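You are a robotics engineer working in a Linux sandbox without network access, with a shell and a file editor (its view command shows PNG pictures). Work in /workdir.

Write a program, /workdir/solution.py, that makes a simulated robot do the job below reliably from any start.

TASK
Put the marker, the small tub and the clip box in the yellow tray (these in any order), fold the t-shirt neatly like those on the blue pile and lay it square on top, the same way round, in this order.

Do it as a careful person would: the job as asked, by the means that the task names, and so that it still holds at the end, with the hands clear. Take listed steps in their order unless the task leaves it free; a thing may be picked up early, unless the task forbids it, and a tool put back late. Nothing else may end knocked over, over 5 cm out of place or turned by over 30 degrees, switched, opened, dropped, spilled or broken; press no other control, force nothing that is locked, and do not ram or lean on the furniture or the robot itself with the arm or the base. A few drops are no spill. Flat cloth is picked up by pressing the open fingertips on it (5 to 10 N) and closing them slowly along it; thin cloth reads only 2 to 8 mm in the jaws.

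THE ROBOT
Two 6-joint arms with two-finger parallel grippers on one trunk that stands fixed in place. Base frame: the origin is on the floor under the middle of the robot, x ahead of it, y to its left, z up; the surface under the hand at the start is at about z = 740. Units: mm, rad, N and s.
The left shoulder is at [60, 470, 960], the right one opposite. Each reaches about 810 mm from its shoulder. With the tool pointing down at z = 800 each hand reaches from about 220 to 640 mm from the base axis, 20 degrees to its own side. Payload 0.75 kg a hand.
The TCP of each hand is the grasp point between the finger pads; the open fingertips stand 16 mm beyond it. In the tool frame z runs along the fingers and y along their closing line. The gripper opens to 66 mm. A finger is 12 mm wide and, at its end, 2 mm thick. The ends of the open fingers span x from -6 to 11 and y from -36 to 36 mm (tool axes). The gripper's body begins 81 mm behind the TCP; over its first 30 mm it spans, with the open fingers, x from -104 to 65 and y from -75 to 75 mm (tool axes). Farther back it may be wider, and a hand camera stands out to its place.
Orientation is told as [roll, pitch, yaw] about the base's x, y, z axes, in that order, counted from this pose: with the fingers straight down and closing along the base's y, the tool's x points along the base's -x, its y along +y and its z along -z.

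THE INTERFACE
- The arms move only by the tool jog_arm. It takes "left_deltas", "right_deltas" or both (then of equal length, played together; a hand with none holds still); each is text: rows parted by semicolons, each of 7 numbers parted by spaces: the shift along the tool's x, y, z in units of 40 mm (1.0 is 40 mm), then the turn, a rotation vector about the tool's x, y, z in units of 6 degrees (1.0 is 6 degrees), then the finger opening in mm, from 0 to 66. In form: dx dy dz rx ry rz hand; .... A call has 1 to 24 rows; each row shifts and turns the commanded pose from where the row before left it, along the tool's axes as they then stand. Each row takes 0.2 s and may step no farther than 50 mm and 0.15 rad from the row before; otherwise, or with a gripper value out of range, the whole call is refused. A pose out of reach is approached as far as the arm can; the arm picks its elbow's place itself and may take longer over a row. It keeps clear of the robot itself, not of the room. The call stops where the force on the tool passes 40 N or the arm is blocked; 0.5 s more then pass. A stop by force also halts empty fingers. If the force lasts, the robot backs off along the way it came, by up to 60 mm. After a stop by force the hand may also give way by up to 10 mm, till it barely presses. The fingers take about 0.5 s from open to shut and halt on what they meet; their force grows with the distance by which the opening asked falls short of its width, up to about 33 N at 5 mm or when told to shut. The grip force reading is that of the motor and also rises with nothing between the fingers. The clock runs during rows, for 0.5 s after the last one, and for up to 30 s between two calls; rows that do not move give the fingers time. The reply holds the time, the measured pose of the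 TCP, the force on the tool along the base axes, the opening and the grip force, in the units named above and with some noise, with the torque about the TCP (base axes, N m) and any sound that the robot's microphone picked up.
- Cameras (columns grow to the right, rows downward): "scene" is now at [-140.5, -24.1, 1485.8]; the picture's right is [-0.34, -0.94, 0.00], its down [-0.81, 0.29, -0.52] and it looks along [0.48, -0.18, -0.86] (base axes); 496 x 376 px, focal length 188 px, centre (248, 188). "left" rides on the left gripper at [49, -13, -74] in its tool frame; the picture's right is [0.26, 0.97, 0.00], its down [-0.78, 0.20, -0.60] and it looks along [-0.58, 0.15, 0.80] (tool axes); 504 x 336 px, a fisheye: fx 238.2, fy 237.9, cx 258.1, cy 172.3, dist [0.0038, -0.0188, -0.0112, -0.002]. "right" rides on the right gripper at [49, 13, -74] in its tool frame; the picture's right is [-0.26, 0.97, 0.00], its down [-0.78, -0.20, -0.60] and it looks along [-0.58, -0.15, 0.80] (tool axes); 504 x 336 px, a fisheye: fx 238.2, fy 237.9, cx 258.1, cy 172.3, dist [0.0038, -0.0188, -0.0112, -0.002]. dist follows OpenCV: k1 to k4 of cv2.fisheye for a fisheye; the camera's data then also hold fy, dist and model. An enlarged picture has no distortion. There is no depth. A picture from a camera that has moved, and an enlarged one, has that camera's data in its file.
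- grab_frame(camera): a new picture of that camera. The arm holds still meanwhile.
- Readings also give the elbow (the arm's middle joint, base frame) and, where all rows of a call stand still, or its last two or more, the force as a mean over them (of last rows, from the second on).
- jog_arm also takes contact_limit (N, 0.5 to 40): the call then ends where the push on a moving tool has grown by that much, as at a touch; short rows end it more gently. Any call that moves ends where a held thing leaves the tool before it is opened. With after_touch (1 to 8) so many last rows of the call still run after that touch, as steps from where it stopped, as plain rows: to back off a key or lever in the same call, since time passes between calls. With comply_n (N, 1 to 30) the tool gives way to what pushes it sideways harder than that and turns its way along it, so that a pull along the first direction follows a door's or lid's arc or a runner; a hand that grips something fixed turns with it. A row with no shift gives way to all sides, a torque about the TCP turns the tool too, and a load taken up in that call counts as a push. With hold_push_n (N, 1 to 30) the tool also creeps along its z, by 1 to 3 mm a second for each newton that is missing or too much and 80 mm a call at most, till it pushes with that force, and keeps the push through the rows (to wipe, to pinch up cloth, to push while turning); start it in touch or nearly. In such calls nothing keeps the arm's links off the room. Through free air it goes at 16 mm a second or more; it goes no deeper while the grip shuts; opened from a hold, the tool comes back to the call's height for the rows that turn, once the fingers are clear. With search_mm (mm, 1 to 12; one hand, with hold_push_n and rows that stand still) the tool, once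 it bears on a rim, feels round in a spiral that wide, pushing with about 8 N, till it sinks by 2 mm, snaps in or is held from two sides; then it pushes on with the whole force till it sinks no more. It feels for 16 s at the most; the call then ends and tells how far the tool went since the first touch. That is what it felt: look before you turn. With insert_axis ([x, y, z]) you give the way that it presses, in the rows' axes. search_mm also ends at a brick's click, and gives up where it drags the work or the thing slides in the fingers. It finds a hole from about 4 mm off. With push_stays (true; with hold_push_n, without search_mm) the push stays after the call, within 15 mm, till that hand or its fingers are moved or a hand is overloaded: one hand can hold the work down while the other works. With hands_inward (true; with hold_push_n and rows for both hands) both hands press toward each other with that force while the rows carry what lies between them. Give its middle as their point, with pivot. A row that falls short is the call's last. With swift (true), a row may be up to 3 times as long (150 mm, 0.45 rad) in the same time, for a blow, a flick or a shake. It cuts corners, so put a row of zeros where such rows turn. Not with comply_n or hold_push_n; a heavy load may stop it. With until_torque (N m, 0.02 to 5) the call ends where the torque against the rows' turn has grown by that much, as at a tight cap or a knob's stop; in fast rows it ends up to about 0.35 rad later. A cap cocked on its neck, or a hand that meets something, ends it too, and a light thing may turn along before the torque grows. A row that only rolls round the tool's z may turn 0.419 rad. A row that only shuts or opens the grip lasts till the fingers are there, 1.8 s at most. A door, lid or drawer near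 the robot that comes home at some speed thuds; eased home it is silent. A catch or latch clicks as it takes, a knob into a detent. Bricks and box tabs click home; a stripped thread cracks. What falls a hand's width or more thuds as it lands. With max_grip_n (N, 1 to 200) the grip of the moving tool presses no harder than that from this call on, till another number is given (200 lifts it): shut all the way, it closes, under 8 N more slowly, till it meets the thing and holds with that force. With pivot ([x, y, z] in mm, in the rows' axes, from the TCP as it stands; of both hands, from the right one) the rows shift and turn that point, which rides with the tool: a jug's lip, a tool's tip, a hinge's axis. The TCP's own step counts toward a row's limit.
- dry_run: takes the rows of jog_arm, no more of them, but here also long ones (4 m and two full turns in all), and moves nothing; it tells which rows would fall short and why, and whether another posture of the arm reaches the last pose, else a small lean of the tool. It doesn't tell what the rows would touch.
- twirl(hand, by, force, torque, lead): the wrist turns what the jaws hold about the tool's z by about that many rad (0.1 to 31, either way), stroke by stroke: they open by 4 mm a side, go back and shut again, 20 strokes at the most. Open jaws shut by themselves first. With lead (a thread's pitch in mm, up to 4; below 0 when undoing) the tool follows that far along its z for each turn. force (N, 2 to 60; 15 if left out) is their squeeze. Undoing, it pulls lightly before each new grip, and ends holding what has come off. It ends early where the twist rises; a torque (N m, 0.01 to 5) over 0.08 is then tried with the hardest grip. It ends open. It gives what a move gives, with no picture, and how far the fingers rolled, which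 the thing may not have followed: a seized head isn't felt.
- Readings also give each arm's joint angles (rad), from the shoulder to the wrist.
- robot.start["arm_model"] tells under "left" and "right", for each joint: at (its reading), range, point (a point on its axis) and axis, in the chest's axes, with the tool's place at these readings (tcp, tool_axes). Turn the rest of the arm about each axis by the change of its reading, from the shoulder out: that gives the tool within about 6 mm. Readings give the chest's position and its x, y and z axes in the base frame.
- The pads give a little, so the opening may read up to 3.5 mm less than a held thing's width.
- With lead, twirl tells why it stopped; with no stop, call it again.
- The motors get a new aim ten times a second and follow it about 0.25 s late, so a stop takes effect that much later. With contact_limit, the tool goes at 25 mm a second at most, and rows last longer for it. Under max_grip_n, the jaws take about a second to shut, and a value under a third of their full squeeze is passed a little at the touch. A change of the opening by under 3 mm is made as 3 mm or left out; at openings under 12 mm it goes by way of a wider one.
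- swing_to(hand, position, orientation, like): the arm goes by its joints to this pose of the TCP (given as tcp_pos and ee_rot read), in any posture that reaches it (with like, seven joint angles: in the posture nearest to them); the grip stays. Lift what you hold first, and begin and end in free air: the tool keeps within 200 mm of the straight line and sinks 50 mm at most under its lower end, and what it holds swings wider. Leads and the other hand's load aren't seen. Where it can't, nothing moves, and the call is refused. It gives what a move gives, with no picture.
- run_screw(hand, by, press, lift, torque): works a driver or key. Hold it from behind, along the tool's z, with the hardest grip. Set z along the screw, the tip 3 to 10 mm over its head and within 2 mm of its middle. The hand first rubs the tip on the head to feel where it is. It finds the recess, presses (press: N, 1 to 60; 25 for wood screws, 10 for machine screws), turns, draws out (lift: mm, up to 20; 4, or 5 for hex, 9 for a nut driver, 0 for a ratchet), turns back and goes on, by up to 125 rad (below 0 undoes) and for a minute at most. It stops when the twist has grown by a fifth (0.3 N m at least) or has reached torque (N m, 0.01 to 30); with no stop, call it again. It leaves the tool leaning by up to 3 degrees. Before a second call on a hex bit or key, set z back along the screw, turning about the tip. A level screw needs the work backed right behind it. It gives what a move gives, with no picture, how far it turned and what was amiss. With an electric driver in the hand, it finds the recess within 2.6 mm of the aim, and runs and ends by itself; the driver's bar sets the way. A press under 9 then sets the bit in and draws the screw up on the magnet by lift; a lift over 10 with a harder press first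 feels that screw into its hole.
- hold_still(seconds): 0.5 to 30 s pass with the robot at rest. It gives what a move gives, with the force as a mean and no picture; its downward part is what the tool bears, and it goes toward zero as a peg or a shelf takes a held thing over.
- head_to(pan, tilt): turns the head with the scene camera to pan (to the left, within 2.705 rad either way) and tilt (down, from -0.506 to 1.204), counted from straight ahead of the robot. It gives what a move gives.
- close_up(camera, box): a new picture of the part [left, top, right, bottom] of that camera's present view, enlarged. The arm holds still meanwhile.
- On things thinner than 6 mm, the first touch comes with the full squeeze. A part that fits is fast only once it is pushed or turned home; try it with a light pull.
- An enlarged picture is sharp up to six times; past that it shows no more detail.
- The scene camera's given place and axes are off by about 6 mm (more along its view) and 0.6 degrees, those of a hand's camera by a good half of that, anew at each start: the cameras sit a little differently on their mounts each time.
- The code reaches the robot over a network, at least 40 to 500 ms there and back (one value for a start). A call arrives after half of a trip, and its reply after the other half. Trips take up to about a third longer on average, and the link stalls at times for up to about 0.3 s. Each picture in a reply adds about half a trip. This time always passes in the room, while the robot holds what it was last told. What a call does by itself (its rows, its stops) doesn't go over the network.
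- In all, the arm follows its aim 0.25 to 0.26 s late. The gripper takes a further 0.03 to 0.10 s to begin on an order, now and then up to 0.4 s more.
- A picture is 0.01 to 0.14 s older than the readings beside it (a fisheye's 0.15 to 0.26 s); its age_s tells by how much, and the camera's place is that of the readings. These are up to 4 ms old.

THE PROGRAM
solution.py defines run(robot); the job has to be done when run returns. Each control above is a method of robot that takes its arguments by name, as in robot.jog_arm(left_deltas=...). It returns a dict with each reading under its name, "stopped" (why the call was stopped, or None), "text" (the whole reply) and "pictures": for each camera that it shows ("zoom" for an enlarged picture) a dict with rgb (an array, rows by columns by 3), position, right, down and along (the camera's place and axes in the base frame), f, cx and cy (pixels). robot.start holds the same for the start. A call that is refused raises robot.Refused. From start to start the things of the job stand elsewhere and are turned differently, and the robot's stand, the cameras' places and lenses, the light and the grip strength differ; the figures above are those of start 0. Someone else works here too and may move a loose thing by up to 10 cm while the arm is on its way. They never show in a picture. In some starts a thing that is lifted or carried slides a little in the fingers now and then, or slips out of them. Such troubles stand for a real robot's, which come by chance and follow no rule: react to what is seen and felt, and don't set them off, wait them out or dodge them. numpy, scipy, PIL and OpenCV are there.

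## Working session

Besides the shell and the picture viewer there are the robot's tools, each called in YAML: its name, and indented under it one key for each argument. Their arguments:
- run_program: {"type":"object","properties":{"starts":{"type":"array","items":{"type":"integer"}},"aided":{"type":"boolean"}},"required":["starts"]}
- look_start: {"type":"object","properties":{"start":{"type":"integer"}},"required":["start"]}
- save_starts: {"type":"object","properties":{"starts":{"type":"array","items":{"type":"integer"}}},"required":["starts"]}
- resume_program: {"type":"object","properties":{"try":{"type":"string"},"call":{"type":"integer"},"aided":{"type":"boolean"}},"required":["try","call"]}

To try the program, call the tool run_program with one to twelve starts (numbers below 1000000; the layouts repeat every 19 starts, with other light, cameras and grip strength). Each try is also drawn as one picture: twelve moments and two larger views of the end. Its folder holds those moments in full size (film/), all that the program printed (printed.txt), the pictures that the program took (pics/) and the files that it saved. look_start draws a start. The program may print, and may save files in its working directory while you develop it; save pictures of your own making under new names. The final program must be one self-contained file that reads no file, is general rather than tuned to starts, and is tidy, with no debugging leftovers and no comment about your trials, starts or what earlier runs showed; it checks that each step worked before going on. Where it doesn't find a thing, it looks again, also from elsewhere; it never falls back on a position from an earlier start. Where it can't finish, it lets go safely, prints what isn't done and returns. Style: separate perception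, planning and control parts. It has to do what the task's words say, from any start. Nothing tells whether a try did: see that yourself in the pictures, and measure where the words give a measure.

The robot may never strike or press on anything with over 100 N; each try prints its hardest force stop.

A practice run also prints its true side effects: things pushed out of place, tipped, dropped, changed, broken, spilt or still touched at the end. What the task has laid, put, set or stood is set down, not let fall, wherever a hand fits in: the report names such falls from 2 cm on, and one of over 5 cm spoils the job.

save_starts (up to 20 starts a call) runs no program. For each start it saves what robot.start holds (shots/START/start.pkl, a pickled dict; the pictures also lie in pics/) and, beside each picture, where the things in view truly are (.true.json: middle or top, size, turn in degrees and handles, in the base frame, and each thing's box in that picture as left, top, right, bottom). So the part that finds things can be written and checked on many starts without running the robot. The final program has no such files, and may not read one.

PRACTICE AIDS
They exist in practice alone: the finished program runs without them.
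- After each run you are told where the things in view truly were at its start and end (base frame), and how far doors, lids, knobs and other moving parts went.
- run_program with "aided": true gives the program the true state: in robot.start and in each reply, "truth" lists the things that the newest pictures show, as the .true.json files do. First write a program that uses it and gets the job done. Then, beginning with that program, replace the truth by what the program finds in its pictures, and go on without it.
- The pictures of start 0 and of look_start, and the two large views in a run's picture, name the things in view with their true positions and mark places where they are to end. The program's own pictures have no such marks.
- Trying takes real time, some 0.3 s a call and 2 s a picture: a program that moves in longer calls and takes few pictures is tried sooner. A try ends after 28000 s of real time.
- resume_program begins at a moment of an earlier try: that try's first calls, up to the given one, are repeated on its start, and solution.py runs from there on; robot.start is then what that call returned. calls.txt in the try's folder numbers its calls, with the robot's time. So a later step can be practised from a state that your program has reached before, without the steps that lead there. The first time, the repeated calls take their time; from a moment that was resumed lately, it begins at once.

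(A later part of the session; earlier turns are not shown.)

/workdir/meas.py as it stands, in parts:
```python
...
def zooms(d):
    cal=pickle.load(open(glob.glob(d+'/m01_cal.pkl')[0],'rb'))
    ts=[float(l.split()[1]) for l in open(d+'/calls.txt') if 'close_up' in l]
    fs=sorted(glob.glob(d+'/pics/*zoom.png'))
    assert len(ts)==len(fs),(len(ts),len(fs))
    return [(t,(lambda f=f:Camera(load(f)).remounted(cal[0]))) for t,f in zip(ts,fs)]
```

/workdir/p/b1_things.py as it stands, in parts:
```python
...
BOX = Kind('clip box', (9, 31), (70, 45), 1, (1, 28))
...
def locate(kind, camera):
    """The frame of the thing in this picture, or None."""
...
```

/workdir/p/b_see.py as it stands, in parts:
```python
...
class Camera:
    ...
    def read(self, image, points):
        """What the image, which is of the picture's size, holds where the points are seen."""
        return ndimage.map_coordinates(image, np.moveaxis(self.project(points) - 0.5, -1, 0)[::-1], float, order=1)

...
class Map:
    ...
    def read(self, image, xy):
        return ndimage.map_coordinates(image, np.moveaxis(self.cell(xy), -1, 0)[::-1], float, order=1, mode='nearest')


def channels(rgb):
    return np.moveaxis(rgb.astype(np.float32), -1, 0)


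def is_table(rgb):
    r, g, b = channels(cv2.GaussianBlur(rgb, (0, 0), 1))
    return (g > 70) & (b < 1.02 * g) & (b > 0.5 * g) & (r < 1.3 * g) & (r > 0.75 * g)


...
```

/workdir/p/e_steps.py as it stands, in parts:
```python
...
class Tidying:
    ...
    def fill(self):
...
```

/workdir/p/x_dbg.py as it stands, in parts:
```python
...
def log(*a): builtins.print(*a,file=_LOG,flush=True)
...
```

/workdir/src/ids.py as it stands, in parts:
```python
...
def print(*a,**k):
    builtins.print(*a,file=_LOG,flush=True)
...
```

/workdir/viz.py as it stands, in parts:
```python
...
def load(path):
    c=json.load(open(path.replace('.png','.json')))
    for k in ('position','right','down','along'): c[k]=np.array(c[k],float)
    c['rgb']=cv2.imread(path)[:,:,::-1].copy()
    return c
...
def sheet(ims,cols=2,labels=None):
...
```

```bash
cd /workdir; cat p/x_dbg.py p/x_var.py; cat tmp/ed.py; cat tmp/fin.py
```

```text
import time, pickle, os
IDS={0: [354.1, 222.8, 1072.1, 329.2, -130.4, 1048.8], 1: [305.0, 737.0, 983.3, 329.9, -128.7, 998.6], 2: [450.2, 300.6, 998.9, 283.9, -59.3, 1045.0], 3: [367.2, 200.7, 1031.5, 277.9, -83.5, 1074.4], 4: [417.5, 282.0, 1011.6, 330.4, -127.6, 1036.7], 5: [369.7, 194.3, 1008.8, 335.3, -113.4, 996.2], 6: [356.6, 218.8, 1002.2, 281.6, -70.2, 1080.9], 7: [385.3, 249.2, 1050.6, 282.7, -64.9, 1040.4], 8: [260.1, 128.5, 1080.5, 341.7, -92.0, 995.2], 9: [378.4, 177.3, 1003.9, 341.7, -93.5, 1040.7], 10: [356.9, 217.4, 1002.0, 279.7, -76.4, 1082.1], 11: [301.1, 187.9, 1089.4, 337.8, -105.3, 1031.4], 12: [359.2, 214.0, 1019.8, 341.0, -95.0, 1002.4], 13: [307.2, 177.3, 1090.3, 282.4, -65.7, 1086.2], 14: [358.5, 216.1, 993.2, 344.2, -82.5, 996.6], 15: [362.2, 208.7, 1004.9, 335.0, -114.7, 1001.7], 16: [406.9, 212.5, 993.4, 343.2, -87.0, 1009.6], 17: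 [354.7, 221.9, 1019.4, 278.6, -80.2, 1084.8], 18: [300.9, 744.0, 1068.7, 333.3, -119.1, 985.3]}
import builtins
_LOG=open('log.txt','w'); _T0=time.time(); _N=[0]
np.set_printoptions(precision=1,suppress=True,linewidth=200)
def log(*a): builtins.print(*a,file=_LOG,flush=True)
def start_id(robot):
    v=np.array(robot.start['left_tcp_pos']+robot.start['right_tcp_pos'])
    return min(IDS,key=lambda i:np.linalg.norm(v-IDS[i]))
_send=Body.send
def _logged(s,rows,**o):
    ok=_send(s,rows,**o); r=s.state
    ex=[l for l in r['text'].split('\n') if 'reach' in l or 'sound' in l or 'heard' in l]
    log(f"  #{s.robot.n} t={r['t']:.1f} r={time.time()-_T0:.0f} n={len(next(iter(rows.values())))}",{k:v for k,v in o.items()},*[f"{h[0].upper()}{s.tip(h).round()} e{(s.tip(h)-s.arms[h].tip).round()} a{spin_of(s.pose(h)[1]@s.arms[h].axes.T).round()} F{np.round(r[h+'_force'])} w{s.width(h)}" for h in rows],r['stopped'] or '',*ex)
    return ok
Body.send=_logged
class Spy:
    def __init__(s,r): s.r=r; s.truth=r.start.get('truth'); s.n=0
    def __getattr__(s,k):
        f=getattr(s.r,k)
        if k in('start','Refused'): return f
        def g(**kw):
            s.n+=1; o=f(**kw)
            if k in('grab_frame','close_up'): s.truth=o.get('truth')
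            return o
        return g
_init=Body.__init__
Body.__init__=lambda s,r:_init(s,Spy(r))
def truth(b,name,key='centre'):
    for t in b.robot.truth or []:
        if t['name']==name and key in t: return t
def save(name,obj):
    _N[0]+=1; fn=f'm{_N[0]:02d}_{name}'
    if isinstance(obj,np.ndarray): cv2.imwrite(fn+'.png',obj[:,:,::-1])
    else: pickle.dump(obj,open(fn+'.pkl','wb'))
def note(b,name):
    log('##',name,'call',b.robot.n,'t',b.state['t'],'real',round(time.time()-_T0))
def show(x):
    if isinstance(x,Frame): return f'F({x.origin[0]:.0f},{x.origin[1]:.0f};{x.angle:.1f})'
    if isinstance(x,(tuple,list)): return '('+', '.join(map(show,x))+')'
    if isinstance(x,dict): return '{'+', '.join(f'{k}:{show(v)}' for k,v in x.items())+'}'
    if isinstance(x,(Kind,)): return x.name
    if isinstance(x,Item): return x.kind.name
    if isinstance(x,float): return f'{x:.1f}'
    if isinstance(x,np.poly1d): return f'{x(0):.1f} {x(-150):.0f} {x(150):.0f}'
    if isinstance(x,Hold): return f'H({x.xy[0]:.0f},{x.xy[1]:.0f};{x.yaw:.0f};{x.tilt.round()})'
    return str(x)[:90]
def trace(cls,name,after=None,args=True):
    f=getattr(cls,name)
    def g(s,*a,**k):
        b=getattr(s,'body',s); note(b,f'{cls.__name__}.{name} '+(show(a) if args else ''))
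        try: o=f(s,*a,**k)
        except Exception as e:
            log('!!',cls.__name__,name,repr(e)); raise
        log('=>',name,show(o))
        if after: after(s,b,o,*a)
        return o
    setattr(cls,name,g)
_look=Body.look; LOOKS=[]
def _keep(s,c,r):
    cam=_look(s,c,r); LOOKS.append(dict(cam=cam.__dict__,truth=s.robot.truth)); return cam
Body.look=_keep
def piles(b):
    P=sorted([t for t in b.robot.truth or [] if t['name'].startswith('folded')],key=lambda t:-t['centre'][2])
    log('PILE',[(t['centre'],t['yaw']+90) for t in P])
def _seen(s,b,o,*a):
    save('see',LOOKS[-2:]); 
    if DRAW: save('top',WIDE.view([as_cam(l) for l in LOOKS[-2:]],TABLE+a[0]))
def as_cam(l):
    c=object.__new__(Camera); c.__dict__.update(l['cam']); return c
WIDE=Map((170,940),(-640,560),1.5); DRAW=True
def _piled(s,b,o,*a): piles(b); save('pile',LOOKS[-1])
trace(Body,'calibrate',lambda s,b,o:save('cal',(b.calibration.scene,b.calibration.arm,b.calibration.mount)))
for n in 'find hover fill slide'.split(): trace(Tidying,n)
trace(Tidying,'put_in',args=False)
trace(Pile,'find',_piled); trace(Body,'drag')
for n in 'push put_back'.split(): trace(Pile,n)
trace(Folding,'see',_seen)
for n in 'pinch shake_out smooth fold_across see_folded unpleat put_down lay_on_pile'.split(): trace(Folding,n)
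_covered=Pile.covered_by
def _cov(s,shirt,h):
    save('final',LOOKS[-1]); log('LAID',show(shirt),'print in pile frame',s.frame.local(shirt.origin)+vec(0,186),round(shirt.angle-s.frame.angle,1)); _covered(s,shirt,h)
Pile.covered_by=_cov
_hs=hanging_skew
def hanging_skew(c,l,r):
    o=_hs(c,l,r); save('mid',dict(LOOKS[-1],tips={LEFT:l,RIGHT:r})); log('SKEW',round(o,1),'dz',round(l[2]-r[2],1)); return o
_wo=wall_offset
def wall_offset(c,w):
    o=_wo(c,w); save('wall',dict(cam=c.__dict__,truth=None,wall=(w.origin,w.angle))); log('WALL',o); return o
_run=run
def run(robot):
    if 'variant' in globals(): variant(start_id(robot))
    _run(robot); log('END',round(time.time()-_T0))
_carry=Folding.carry
def carry(s,paths,speed,**k):
    _carry(s,paths,speed,**k)
    if speed==155: s.body.look(at(s.pile.frame.place((-40,100)),150),300); save('phang',LOOKS[-1]['cam']['rgb']); save('stage',dict(LOOKS[-1],pile=(s.pile.frame.origin,s.pile.frame.angle),tips={h:s.body.tip(h) for h in HANDS}))
Folding.carry=carry
_sd=Cloth.shoulder_droop
def sd(s,sh):
    o=_sd(s,sh); log('DROOP',round(o,1)); return o
Cloth.shoulder_droop=sd
_le=Cloth.lower_edge
def le(s,sh):
    o=_le(s,sh); log('EDGE',show(o)); return o
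Cloth.lower_edge=le
_cl=clings
def clings(*a):
    o=_cl(*a); log('CLINGS',o); return o
def sub(f,a,b):
    s=open(f).read(); assert s.count(a)==1,(f,a,s.count(a)); open(f,'w').write(s.replace(a,b))
def between(f,a,b,new):
    s=open(f).read(); assert s.count(a)==1,(f,a); i=s.index(a); j=s.index(b,i) if b else len(s); open(f,'w').write(s[:i]+new+s[j:])
A='p/a_base.py'; S='p/b_see.py'; B1='p/b1_things.py'; B='p/b2_cloth.py'; P='p/c_plan.py'; C1='p/c1_things.py'; C='p/c2_shirt.py'; D='p/d_ctl.py'; E='p/e_steps.py'; X='p/x_dbg.py'
import sys; sys.path.insert(0,'.')
from meas import *
# fin.py RUN [starts]
run=sys.argv[1]
ds=sorted(glob.glob(f'runs/{run}*'),key=lambda d:int(re.findall(r'start(\d+)',d)[0]))
if len(sys.argv)>2: ds=[d for d in ds if re.findall(r'start(\d+)',d)[0] in sys.argv[2].split(',')]
ims=[];lab=[]
for d in ds:
    s=re.findall(r'start(\d+)',d)[0]
    f=glob.glob(d+'/m*_final.pkl')
    if not f: continue
    c,T=cam(f[-1]); P=[t for t in T if t['name'].startswith('folded')]
    t=[t for t in T if t['name']=='work t-shirt'][0]
    if P:
        p=max(P,key=lambda t:t['centre'][2])
        if p['centre'][2]<760: print('only bottom')
    else:
        last=[x for x in sorted(glob.glob(d+'/m*_pile.pkl')) if x<f[-1]][-1]
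        p=max([t for t in cam(last)[1] if t['name'].startswith('folded')],key=lambda t:t['centre'][2])
    fr=Frame(p['centre'][:2],p['yaw']+90); fr=Frame(fr.place((0,-186)),fr.angle)
    print(s,'top',t['top_z']-779,'corners',fr.local(t['corners']).round().tolist(),'own',fr.local(t['own_corners']).round().tolist())
    ims.append(box(framed(c,fr,792))); lab.append(s)
print(t)
cv2.imwrite('tmp/b.png',sheet(ims,4,lab))
```

```bash
cd /workdir; ls shots | head -100 | tr '\n' ' '; ls runs/037_start97 runs/037_start97/pics | head -80; grep -n "Tidying\|!!\|=>" runs/037_start97/log.txt | head -60; cat meas.py | head -60
```

```text
0 1 10 11 12 13 14 15 16 17 18 2 3 4 5 6 7 8 9 runs/037_start97:
calls.txt
film
film.png
log.txt
m01_cal.pkl
pics
printed.txt
solution.py

runs/037_start97/pics:
000_left.json
000_left.png
000_right.json
000_right.png
000_scene.json
000_scene.png
005_scene.json
005_scene.png
006_zoom.json
006_zoom.png
007_zoom.json
007_zoom.png
008_zoom.json
008_zoom.png
009_zoom.json
009_zoom.png
012_left.json
012_left.png
013_right.json
013_right.png
017_left.json
017_left.png
018_right.json
018_right.png
021_left.json
021_left.png
022_right.json
022_right.png
026_left.json
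026_left.png
027_right.json
027_right.png
031_left.json
031_left.png
032_right.json
032_right.png
035_left.json
035_left.png
036_right.json
036_right.png
040_left.json
040_left.png
041_right.json
041_right.png
044_zoom.json
044_zoom.png
048_left.json
048_left.png
051_left.json
051_left.png
057_zoom.json
057_zoom.png
065_zoom.json
065_zoom.png
070_left.json
070_left.png
072_left.json
072_left.png
078_zoom.json
078_zoom.png
088_zoom.json
088_zoom.png
089_zoom.json
089_zoom.png
093_zoom.json
093_zoom.png
094_zoom.json
094_zoom.png
099_left.json
17:=> calibrate None
18:## Tidying.fill () call 37 t 40.0 real 68
19:## Tidying.put_in  call 38 t 40.0 real 69
20:## Tidying.hover (small tub, F(514,241;-66.2), dict_items([(Kind(name='tray', hues=(33, 58), size=(220, 150), corner=10, heights=(2, 30))) call 38 t 40.0 real 69
25:=> hover Grasp(xy=array([514.2, 241.4]), yaw=np.float64(-26.17651518058668), shift=np.float64(0.0),
30:## Tidying.find (tray) call 48 t 51.6 real 83
31:=> find F(356,161;-4.3)
38:=> put_in None
39:## Tidying.put_in  call 56 t 61.4 real 95
40:## Tidying.hover (clip box, F(516,135;-3.8), dict_items([(Kind(name='tray', hues=(33, 58), size=(220, 150), corner=10, heights=(2, 30))) call 56 t 61.4 real 95
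45:=> hover Grasp(xy=array([521.3, 137.9]), yaw=np.float64(-93.81969116069092), shift=np.float64(0.0),
50:## Tidying.find (tray) call 66 t 73.7 real 107
51:=> find F(356,161;-4.3)
59:=> put_in None
60:## Tidying.find (clip box) call 75 t 84.8 real 120
63:=> find F(320,109;7.7)
64:## Tidying.put_in  call 80 t 88.1 real 125
65:## Tidying.hover (marker, F(660,169;13.1), dict_items([(Kind(name='tray', hues=(33, 58), size=(220, 150), corner=10, heights=(2, 30))) call 80 t 88.1 real 125
76:=> hover Grasp(xy=array([657. , 168.2]), yaw=np.float64(-77.91151400193178), shift=np.float64(0.0),
82:## Tidying.find (tray) call 101 t 110.5 real 149
83:=> find F(356,161;-4.3)
91:=> put_in None
92:## Tidying.find (clip box) call 110 t 121.9 real 163
99:!! Tidying find Failure('the clip box is not to be seen')
100:!! Tidying fill Failure('the clip box is not to be seen')
102:=> put_down None
import sys,glob,pickle,cv2,re,numpy as np
from viz import sheet
g={'__name__':'builtins'}
for f in 'a_base b_see b1_things b2_cloth'.split(): exec(open(f'p/{f}.py').read(),g)
globals().update(g)
def cam(f):
    d=pickle.load(open(f,'rb')); c=object.__new__(Camera); c.__dict__.update(d['cam']); return c,d['truth']
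def framed(c,fr,z,U=(230,-230),V=(-70,440),s=1.):
    uv=np.stack(np.meshgrid(np.arange(U[0],U[1],-s),np.arange(V[0],V[1],s)),-1)
    xy=fr.place(uv); px=c.project(np.dstack([xy,np.full(xy.shape[:2],z)])).astype(np.float32)-.5
    return cv2.remap(c.rgb,px,None,cv2.INTER_CUBIC)[:,:,::-1].copy()
def box(im,U=(230,-230),V=(-70,440),s=1.):
    o=im.copy()
    for d,col in ((0,(0,255,0)),(25,(0,0,255)),(-25,(0,0,255))):
        cv2.rectangle(o,(int((U[0]-143-d)/s),int((-d-V[0])/s)),(int((U[0]+143+d)/s),int((372+d-V[0])/s)),col,1)
    return cv2.addWeighted(o,.6,im,.4,0)
from viz import load
def zooms(d):
    cal=pickle.load(open(glob.glob(d+'/m01_cal.pkl')[0],'rb'))
    ts=[float(l.split()[1]) for l in open(d+'/calls.txt') if 'close_up' in l]
    fs=sorted(glob.glob(d+'/pics/*zoom.png'))
    assert len(ts)==len(fs),(len(ts),len(fs))
    return [(t,(lambda f=f:Camera(load(f)).remounted(cal[0]))) for t,f in zip(ts,fs)]
```

```bash
cd /workdir; cat > tmp/hue.py <<'E'
import sys; sys.path.insert(0,'.')
from meas import *
# hue statistics of the items in the scene zooms of many runs
def stats(d):
    zs=zooms(d)
    c=zs[4][1]()  # first look of fill
    return c
ims=[];lab=[]
for d in ['runs/037_start97','runs/037_start96']:
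    zs=zooms(d)
    for k in (4,6,7,8,9,10) :
        c=zs[k][1](); ims.append(cv2.resize(c.rgb[:,:,::-1],(600,455))); lab.append(d[-2:]+f' {k}')
cv2.imwrite('tmp/a.png',sheet(ims[:9],3,lab[:9]))
E
python3 tmp/hue.py
```

```text
(no output)
```

View /workdir/tmp/a.png

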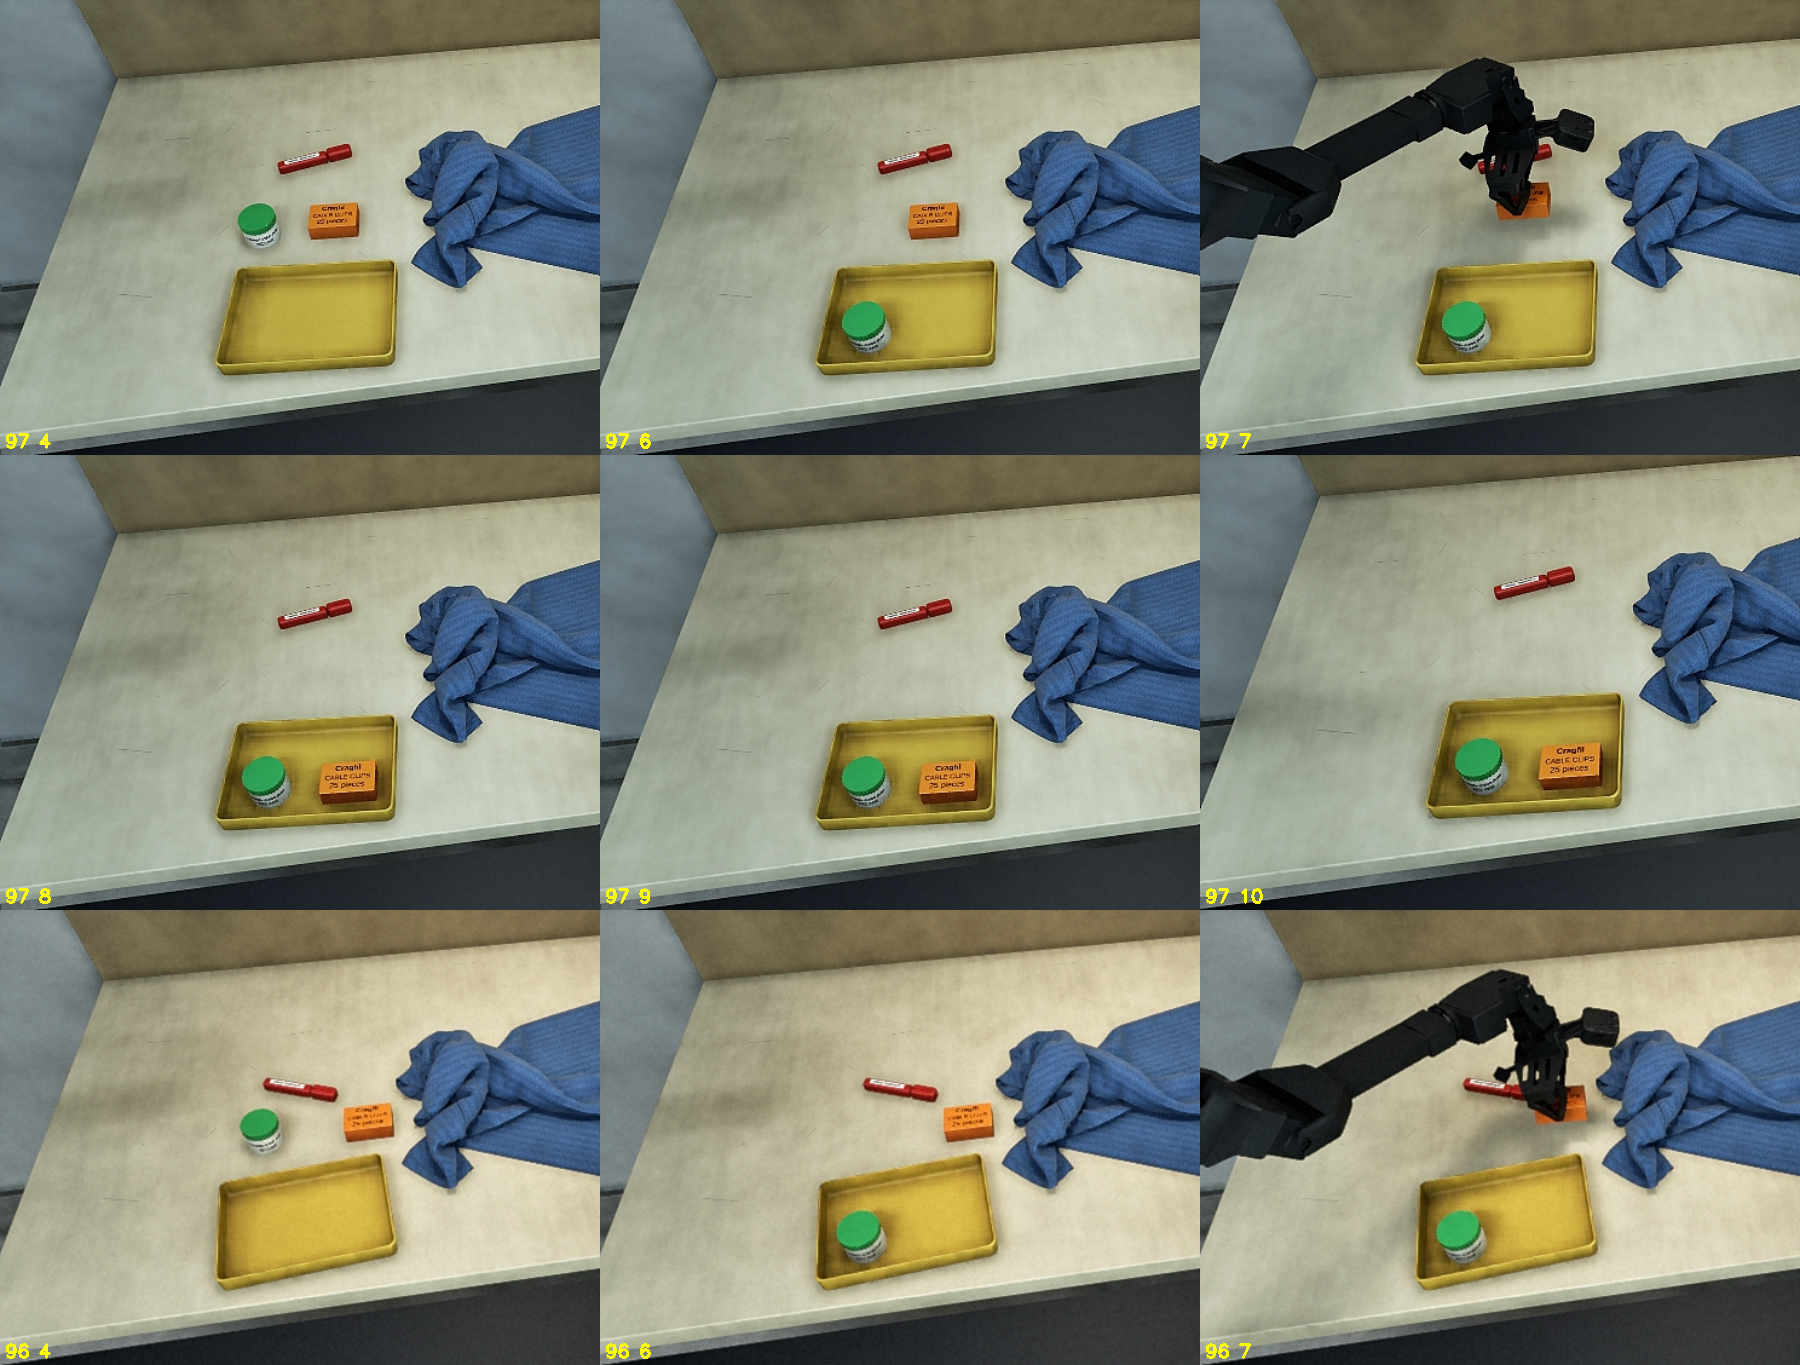

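```bash
cd /workdir; cat > tmp/hue.py <<'E'
import sys; sys.path.insert(0,'.')
from meas import *
def hsv(rgb): return channels(cv2.cvtColor(rgb.astype(np.float32),cv2.COLOR_RGB2HSV))
ds=[d for d in sorted(glob.glob('runs/0[23]*')) if glob.glob(d+'/m01_cal.pkl') and int(d[5:8])>=27]
out=[]
for d in ds:
    try: zs=zooms(d)
    except Exception as e: continue
    L=open(d+'/log.txt').read()
    if 'Tidying.fill' not in L: continue
    m=re.search(r'=> fill.*\n## \S+.* t ([\d.]+)',L) or re.search(r'!! Tidying fill.*\n## \S+.* t ([\d.]+)',L)
    if not m: continue
    t=float(m[1]); c=[z for z in zs if z[0]<=t+0.01]
    c=(c[-1] if '97' not in d else zs[8])[1]()
    out.append((d,c.__dict__))
pickle.dump(out,open('tmp/filled.pkl','wb')); print(len(out))
for d,cd in out:
    rgb=cd['rgb']; tab=np.median(rgb[is_table(rgb)],0)
    row=[]
    for im in (rgb, rgb/tab*np.array([200,195,170.])):
        h,s,v=hsv(im); m=(s>.62)&(v>30)
        hh=h[m]; b=hh[(hh>12)&(hh<35)]; y=hh[(hh>=35)&(hh<70)]
        hist=np.histogram(hh,np.arange(0,70))[0]
        row.append(f'box {np.argmax(hist[12:35])+12} tray {np.argmax(hist[35:])+35} min {np.argmin(ndimage.uniform_filter1d(hist.astype(float),3)[26:42])+26}')
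    print(d[5:],tab,row)
E
python3 tmp/hue.py
```

```text
48
027_start55 [158. 141. 108.] ['box 25 tray 38 min 28', 'box 27 tray 42 min 31']
027_start56 [146. 135. 107.] ['box 26 tray 40 min 30', 'box 27 tray 41 min 30']
027_start57 [164. 158. 131.] ['box 26 tray 41 min 30', 'box 26 tray 41 min 30']
027_start58 [137. 139. 111.] ['box 27 tray 45 min 30', 'box 25 tray 41 min 29']
027_start59 [149. 140. 106.] ['box 26 tray 41 min 32', 'box 26 tray 42 min 33']
027_start60 [147. 137. 115.] ['box 24 tray 40 min 30', 'box 26 tray 42 min 32']
027_start61 [153. 141. 111.] ['box 25 tray 40 min 30', 'box 26 tray 42 min 31']
027_start62 [132. 123.  93.] ['box 25 tray 41 min 31', 'box 26 tray 43 min 32']
027_start63 [149. 143. 118.] ['box 26 tray 41 min 32', 'box 26 tray 42 min 33']
027_start64 [170. 151. 114.] ['box 26 tray 37 min 30', 'box 29 tray 41 min 33']
027_start65 [144. 135. 112.] ['box 24 tray 40 min 28', 'box 25 tray 42 min 29']
027_start66 [151. 136. 106.] ['box 24 tray 38 min 28', 'box 26 tray 42 min 31']
031_start67 [148. 139. 110.] ['box 26 tray 40 min 30', 'box 27 tray 42 min 31']
031_start68 [161. 146. 115.] ['box 28 tray 39 min 31', 'box 30 tray 42 min 34']
031_start69 [149. 139. 115.] ['box 24 tray 40 min 30', 'box 25 tray 42 min 31']
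031_start70 [139. 126.  97.] ['box 23 tray 38 min 29', 'box 25 tray 41 min 31']
031_start71 [167. 168. 139.] ['box 30 tray 45 min 35', 'box 29 tray 42 min 33']
031_start72 [142. 132.  97.] ['box 25 tray 40 min 28', 'box 25 tray 41 min 29']
031_start73 [142. 135. 110.] ['box 25 tray 40 min 31', 'box 25 tray 41 min 32']
031_start74 [150. 134. 100.] ['box 25 tray 38 min 28', 'box 27 tray 42 min 31']
031_start75 [138. 130. 104.] ['box 25 tray 40 min 29', 'box 26 tray 42 min 30']
031_start76 [142. 137. 108.] ['box 27 tray 42 min 31', 'box 26 tray 42 min 30']
031_start77 [136. 130. 102.] ['box 25 tray 40 min 28', 'box 25 tray 41 min 29']
031_start78 [186. 176. 143.] ['box 32 tray 43 min 26', 'box 32 tray 44 min 36']
033_start79 [180. 157. 117.] ['box 26 tray 37 min 29', 'box 29 tray 42 min 34']
033_start80 [141. 134. 110.] ['box 23 tray 40 min 29', 'box 24 tray 40 min 30']
033_start81 [156. 144. 105.] ['box 25 tray 40 min 30', 'box 26 tray 41 min 31']
033_start82 [146. 144. 118.] ['box 28 tray 43 min 34', 'box 27 tray 42 min 32']
033_start83 [134. 123.  91.] ['box 25 tray 40 min 30', 'box 26 tray 42 min 31']
033_start84 [159. 154. 127.] ['box 26 tray 42 min 32', 'box 26 tray 42 min 32']
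033_start85 [152. 135. 101.] ['box 24 tray 38 min 28', 'box 26 tray 42 min 32']
033_start86 [170. 147. 105.] ['box 24 tray 36 min 28', 'box 26 tray 42 min 29']
033_start87 [146. 137. 109.] ['box 26 tray 41 min 31', 'box 26 tray 42 min 32']
033_start88 [150. 145. 118.] ['box 27 tray 42 min 33', 'box 27 tray 42 min 31']
033_start89 [133. 122.  93.] ['box 24 tray 40 min 28', 'box 25 tray 42 min 29']
033_start90 [140. 132. 104.] ['box 24 tray 40 min 28', 'box 24 tray 42 min 29']
037_start100 [175. 154. 119.] ['box 26 tray 36 min 29', 'box 29 tray 41 min 32']
037_start101 [171. 154. 118.] ['box 25 tray 38 min 29', 'box 26 tray 41 min 31']
037_start102 [139. 126.  98.] ['box 24 tray 39 min 30', 'box 25 tray 42 min 32']
037_start91 [141. 130. 103.] ['box 24 tray 40 min 28', 'box 25 tray 42 min 30']
037_start92 [180. 163. 123.] ['box 28 tray 38 min 31', 'box 29 tray 41 min 33']
037_start93 [171. 159. 132.] ['box 29 tray 40 min 32', 'box 30 tray 43 min 34']
037_start94 [146. 126.  93.] ['box 23 tray 36 min 27', 'box 25 tray 42 min 28']
037_start95 [151. 137. 107.] ['box 26 tray 39 min 30', 'box 27 tray 42 min 31']
037_start96 [182. 179. 152.] ['box 30 tray 44 min 35', 'box 30 tray 43 min 35']
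037_start97 [163. 170. 148.] ['box 33 tray 48 min 26', 'box 30 tray 43 min 34']
037_start98 [156. 141. 108.] ['box 26 tray 38 min 30', 'box 28 tray 41 min 32']
037_start99 [132. 129.  99.] ['box 26 tray 43 min 32', 'box 25 tray 43 min 31']
```

```bash
cd /workdir; cat > tmp/hue2.py <<'E'
import sys; sys.path.insert(0,'.')
from meas import *
import time
out=pickle.load(open('tmp/filled.pkl','rb'))
def hsv(rgb): return channels(cv2.cvtColor(rgb.astype(np.float32),cv2.COLOR_RGB2HSV))
for d,cd in out:
    if d[-2:] in ('97','78','71','96','94','86','93','68'):
        h,s,v=hsv(cd['rgb']); m=(s>.62)&(v>30)
        print(d[5:],' '.join(f'{k}:{x}' for k,x in zip(range(18,60,2),np.histogram(h[m],np.arange(18,61,2))[0])))
from dataclasses import replace
for d,cd in out:
    c=object.__new__(Camera); c.__dict__.update(cd)
    row=[]
    for top in (27,29,31,33,35,37,39):
        t=time.time(); f=locate(replace(BOX,hues=(9,top)),c); row.append('      -      ' if f is None else f'{f.origin[0]:.0f},{f.origin[1]:3.0f};{f.angle:4.0f}')
    print(d[5:],*row,round(time.time()-t,2),sep=' | ')
E
python3 tmp/hue2.py
```

```text
031_start68 18:212 20:69 22:51 24:100 26:437 28:439 30:83 32:80 34:178 36:1253 38:3632 40:2612 42:1337 44:89 46:13 48:15 50:3 52:2 54:0 56:2 58:1
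031_start71 18:30 20:261 22:126 24:49 26:102 28:282 30:543 32:69 34:47 36:61 38:106 40:416 42:1333 44:3790 46:2202 48:810 50:323 52:46 54:5 56:2 58:2
031_start78 18:12 20:217 22:74 24:84 26:85 28:165 30:453 32:468 34:89 36:216 38:602 40:1730 42:2745 44:1800 46:1277 48:319 50:15 52:10 54:1 56:4 58:4
033_start86 18:229 20:119 22:379 24:849 26:87 28:93 30:140 32:252 34:1207 36:4716 38:1811 40:779 42:37 44:10 46:10 48:5 50:6 52:8 54:4 56:4 58:9
037_start93 18:213 20:121 22:31 24:83 26:170 28:646 30:93 32:66 34:125 36:895 38:2149 40:3225 42:2158 44:702 46:7 48:7 50:7 52:2 54:5 56:8 58:1
037_start94 18:40 20:72 22:757 24:104 26:76 28:69 30:121 32:270 34:1354 36:5310 38:2164 40:132 42:12 44:8 46:9 48:10 50:5 52:4 54:6 56:3 58:1
037_start96 18:28 20:166 22:105 24:54 26:134 28:337 30:643 32:74 34:61 36:68 38:138 40:1006 42:2485 44:2726 46:1752 48:565 50:24 52:5 54:3 56:1 58:2
037_start97 18:15 20:136 22:177 24:61 26:37 28:77 30:137 32:569 34:158 36:55 38:42 40:129 42:477 44:757 46:2258 48:2525 50:1855 52:465 54:31 56:2 58:1
027_start55 | 337,147;  -4 | 337,147;  -4 | 338,146;  -4 | 338,146;  -4 | 338,147;  -4 |       -       |       -       | 0.08
027_start56 | 349,110;   5 | 350,111;   5 | 350,111;   5 | 351,111;   5 | 351,111;   4 |       -       |       -       | 0.07
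027_start57 | 317,128;   2 | 318,128;   1 | 319,128;   2 | 319,128;   2 | 319,128;   1 | 319,128;   1 | 318,127;   1 | 0.07
027_start58 |       -       | 336,106;   5 | 336,106;   4 | 337,106;   5 | 337,106;   5 | 337,106;   4 | 337,106;   5 | 0.06
027_start59 | 334,120;  -4 | 335,121;  -4 | 335,120;  -4 | 336,120;  -4 | 336,121;  -4 | 336,120;  -4 | 336,120;  -5 | 0.07
027_start60 | 325,193;  -1 | 325,194;  -1 | 326,194;  -0 | 326,194;  -1 | 326,194;   1 | 326,194;   1 |       -       | 0.07
027_start61 | 342,162;   1 | 342,162;   1 | 343,162;   0 | 343,162;   1 | 343,162;  -1 | 342,161;  -1 |       -       | 0.08
027_start62 | 346,100;   1 | 347,100;   1 | 347,101;   1 | 347,101;   2 | 348,101;  -0 | 348,101;   1 | 347,100;   1 | 0.07
027_start63 | 343,146;  -1 | 344,146;   1 | 345,146;   1 | 345,146;  -0 | 345,146;   1 | 345,146;   1 | 343,145;  -1 | 0.07
027_start64 | 320,175;  -1 | 321,175;   1 | 321,175;  -1 | 322,175;   1 | 321,175;  -0 | 363,304;  83 |       -       | 0.08
027_start65 | 327, 98;  -3 | 327, 98;  -3 | 328, 98;  -2 | 328, 98;  -4 | 328, 98;  -3 |       -       |       -       | 0.08
027_start66 | 335,136;  -4 | 336,136;  -4 | 336,136;  -4 | 337,136;  -5 | 336,136;  -5 |       -       |       -       | 0.07
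031_start67 | 326,114;   1 | 327,115;   1 | 328,115;   1 | 328,115;   1 | 328,115;   1 | 327,114;   1 |       -       | 0.07
031_start68 |       -       | 330,134;  -3 | 330,135;  -4 | 331,134;  -3 | 330,134;  -4 |       -       |       -       | 0.07
031_start69 | 315,102;   1 | 315,102;  -1 | 316,102;   0 | 316,102;  -1 | 316,102;   1 | 316,102;  -1 |       -       | 0.06
031_start70 | 335,132;  -3 | 335,133;  -3 | 335,133;  -3 | 335,132;  -3 | 335,132;  -3 |       -       |       -       | 0.07
031_start71 |       -       |       -       | 351,192;  -1 | 351,193;  -1 | 351,193;  -2 | 352,193;  -2 | 352,193;  -2 | 0.07
031_start72 | 353,201;  -2 | 354,202;  -3 | 354,202;  -4 | 354,202;  -3 | 357,202; -10 |       -       |       -       | 0.07
031_start73 | 336,162;  -5 | 337,163;  -5 | 337,163;  -6 | 337,162;  -5 | 337,163;  -6 | 337,162;  -6 |       -       | 0.07
031_start74 | 339,145;  -4 | 340,145;  -3 | 340,146;  -4 | 340,146;  -5 | 340,145;  -4 |       -       |       -       | 0.07
031_start75 | 351,109;   7 | 352,109;   7 | 352,109;   6 | 353,109;   6 | 353,110;   6 | 353,109;   6 |       -       | 0.07
031_start76 | 322,119;  -1 | 325,120;   1 | 325,120;  -1 | 325,120;   1 | 325,120;  -1 | 325,120;   1 | 325,120;   0 | 0.06
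031_start77 | 334,111;   5 | 334,111;   5 | 335,111;   5 | 335,111;   4 |       -       | 339,116;  -4 |       -       | 0.07
031_start78 |       -       |       -       |       -       | 332,116;  -5 | 332,116;  -4 | 332,116;  -4 |       -       | 0.07
033_start79 | 327,189;   2 | 328,190;   2 | 328,190;   2 | 329,190;   2 |       -       |       -       |       -       | 0.07
033_start80 | 343,166;   2 | 344,166;   1 | 344,165;   1 | 344,165;   1 | 344,166;   1 | 344,165;   1 |       -       | 0.07
033_start81 | 344,100;  -1 | 344,100;  -1 | 345,100;  -0 | 345,100;   0 | 345,100;  -0 | 345,100;  -1 |       -       | 0.06
033_start82 |       -       | 345,143;   3 | 345,143;   2 | 345,143;   3 | 345,143;   3 | 345,143;   2 | 345,143;   2 | 0.06
033_start83 | 324,177;  -0 | 324,177;   1 | 324,177;  -0 | 325,177;  -1 | 325,177;   2 | 325,177;  -0 |       -       | 0.06
033_start84 | 328,101;  -1 | 329,101;   0 | 329,101;  -1 | 329,101;   0 | 329,101;  -1 | 329,101;  -1 | 329,100;  -2 | 0.06
033_start85 | 337,131;  -3 | 337,131;  -3 | 337,132;  -4 | 338,132;  -3 | 337,131;  -3 |       -       |       -       | 0.07
033_start86 | 326,114;  -1 | 327,114;  -1 |       -       |       -       |       -       |       -       |       -       | 0.07
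033_start87 | 329,138;  -4 | 330,139;  -5 | 330,138;  -4 | 330,139;  -4 | 330,138;  -4 | 330,138;  -4 | 329,136;  -5 | 0.06
033_start88 |       -       | 317,103;  -1 | 317,103;  -1 | 318,103;  -1 | 318,103;  -1 | 318,103;  -2 | 318,103;   0 | 0.06
033_start89 | 332,140;  -2 | 332,141;  -2 | 332,141;  -3 | 333,141;  -2 | 333,141;  -3 | 332,140;  -3 |       -       | 0.08
033_start90 | 356,191;  -2 | 357,192;  -1 | 357,192;  -1 | 357,192;  -1 | 357,192;  -1 | 357,192;  -2 | 356,189;  -2 | 0.07
037_start100 | 354,107;   1 |       -       |       -       |       -       |       -       |       -       |       -       | 0.08
037_start101 | 346,144;   1 | 346,145;   1 | 347,145;  -0 | 347,145;  -1 |       -       |       -       |       -       | 0.07
037_start102 | 320,174;  -1 | 320,175;  -1 | 320,175;   1 | 320,175;  -1 | 321,175;  -1 | 319,172;  -3 |       -       | 0.07
037_start91 | 335,194;  -1 | 336,194;  -1 | 336,194;  -2 | 336,194;  -2 | 336,194;  -2 | 336,194;  -1 |       -       | 0.07
037_start92 | 339,162;  -4 | 341,163;  -4 | 341,163;  -5 | 342,163;  -4 |       -       |       -       |       -       | 0.07
037_start93 |       -       | 339,143;  -3 | 340,144;  -3 | 340,144;  -4 | 340,144;  -3 | 340,144;  -3 |       -       | 0.07
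037_start94 | 351,106;   6 | 352,106;   6 | 352,106;   6 | 352,106;   5 | 351,106;   6 |       -       |       -       | 0.07
037_start95 | 330,124;   1 | 330,124;   2 | 330,124;   2 | 330,124;   1 | 330,123;   1 |       -       |       -       | 0.07
037_start96 |       -       |       -       | 335,107;   6 | 337,108;   5 | 337,108;   6 | 337,108;   5 | 337,108;   5 | 0.07
037_start97 |       -       |       -       |       -       | 329,112;  -4 | 331,113;  -3 | 331,113;  -3 | 332,113;  -4 | 0.06
037_start98 | 332,190;  -1 | 333,190;  -1 | 333,190;  -1 | 333,190;  -2 | 334,190;  -2 |       -       |       -       | 0.07
037_start99 | 340,163;   2 | 341,163;   2 | 342,164;   2 | 342,164;   2 | 342,164;   2 | 343,164;   2 | 343,164;   2 | 0.07
```

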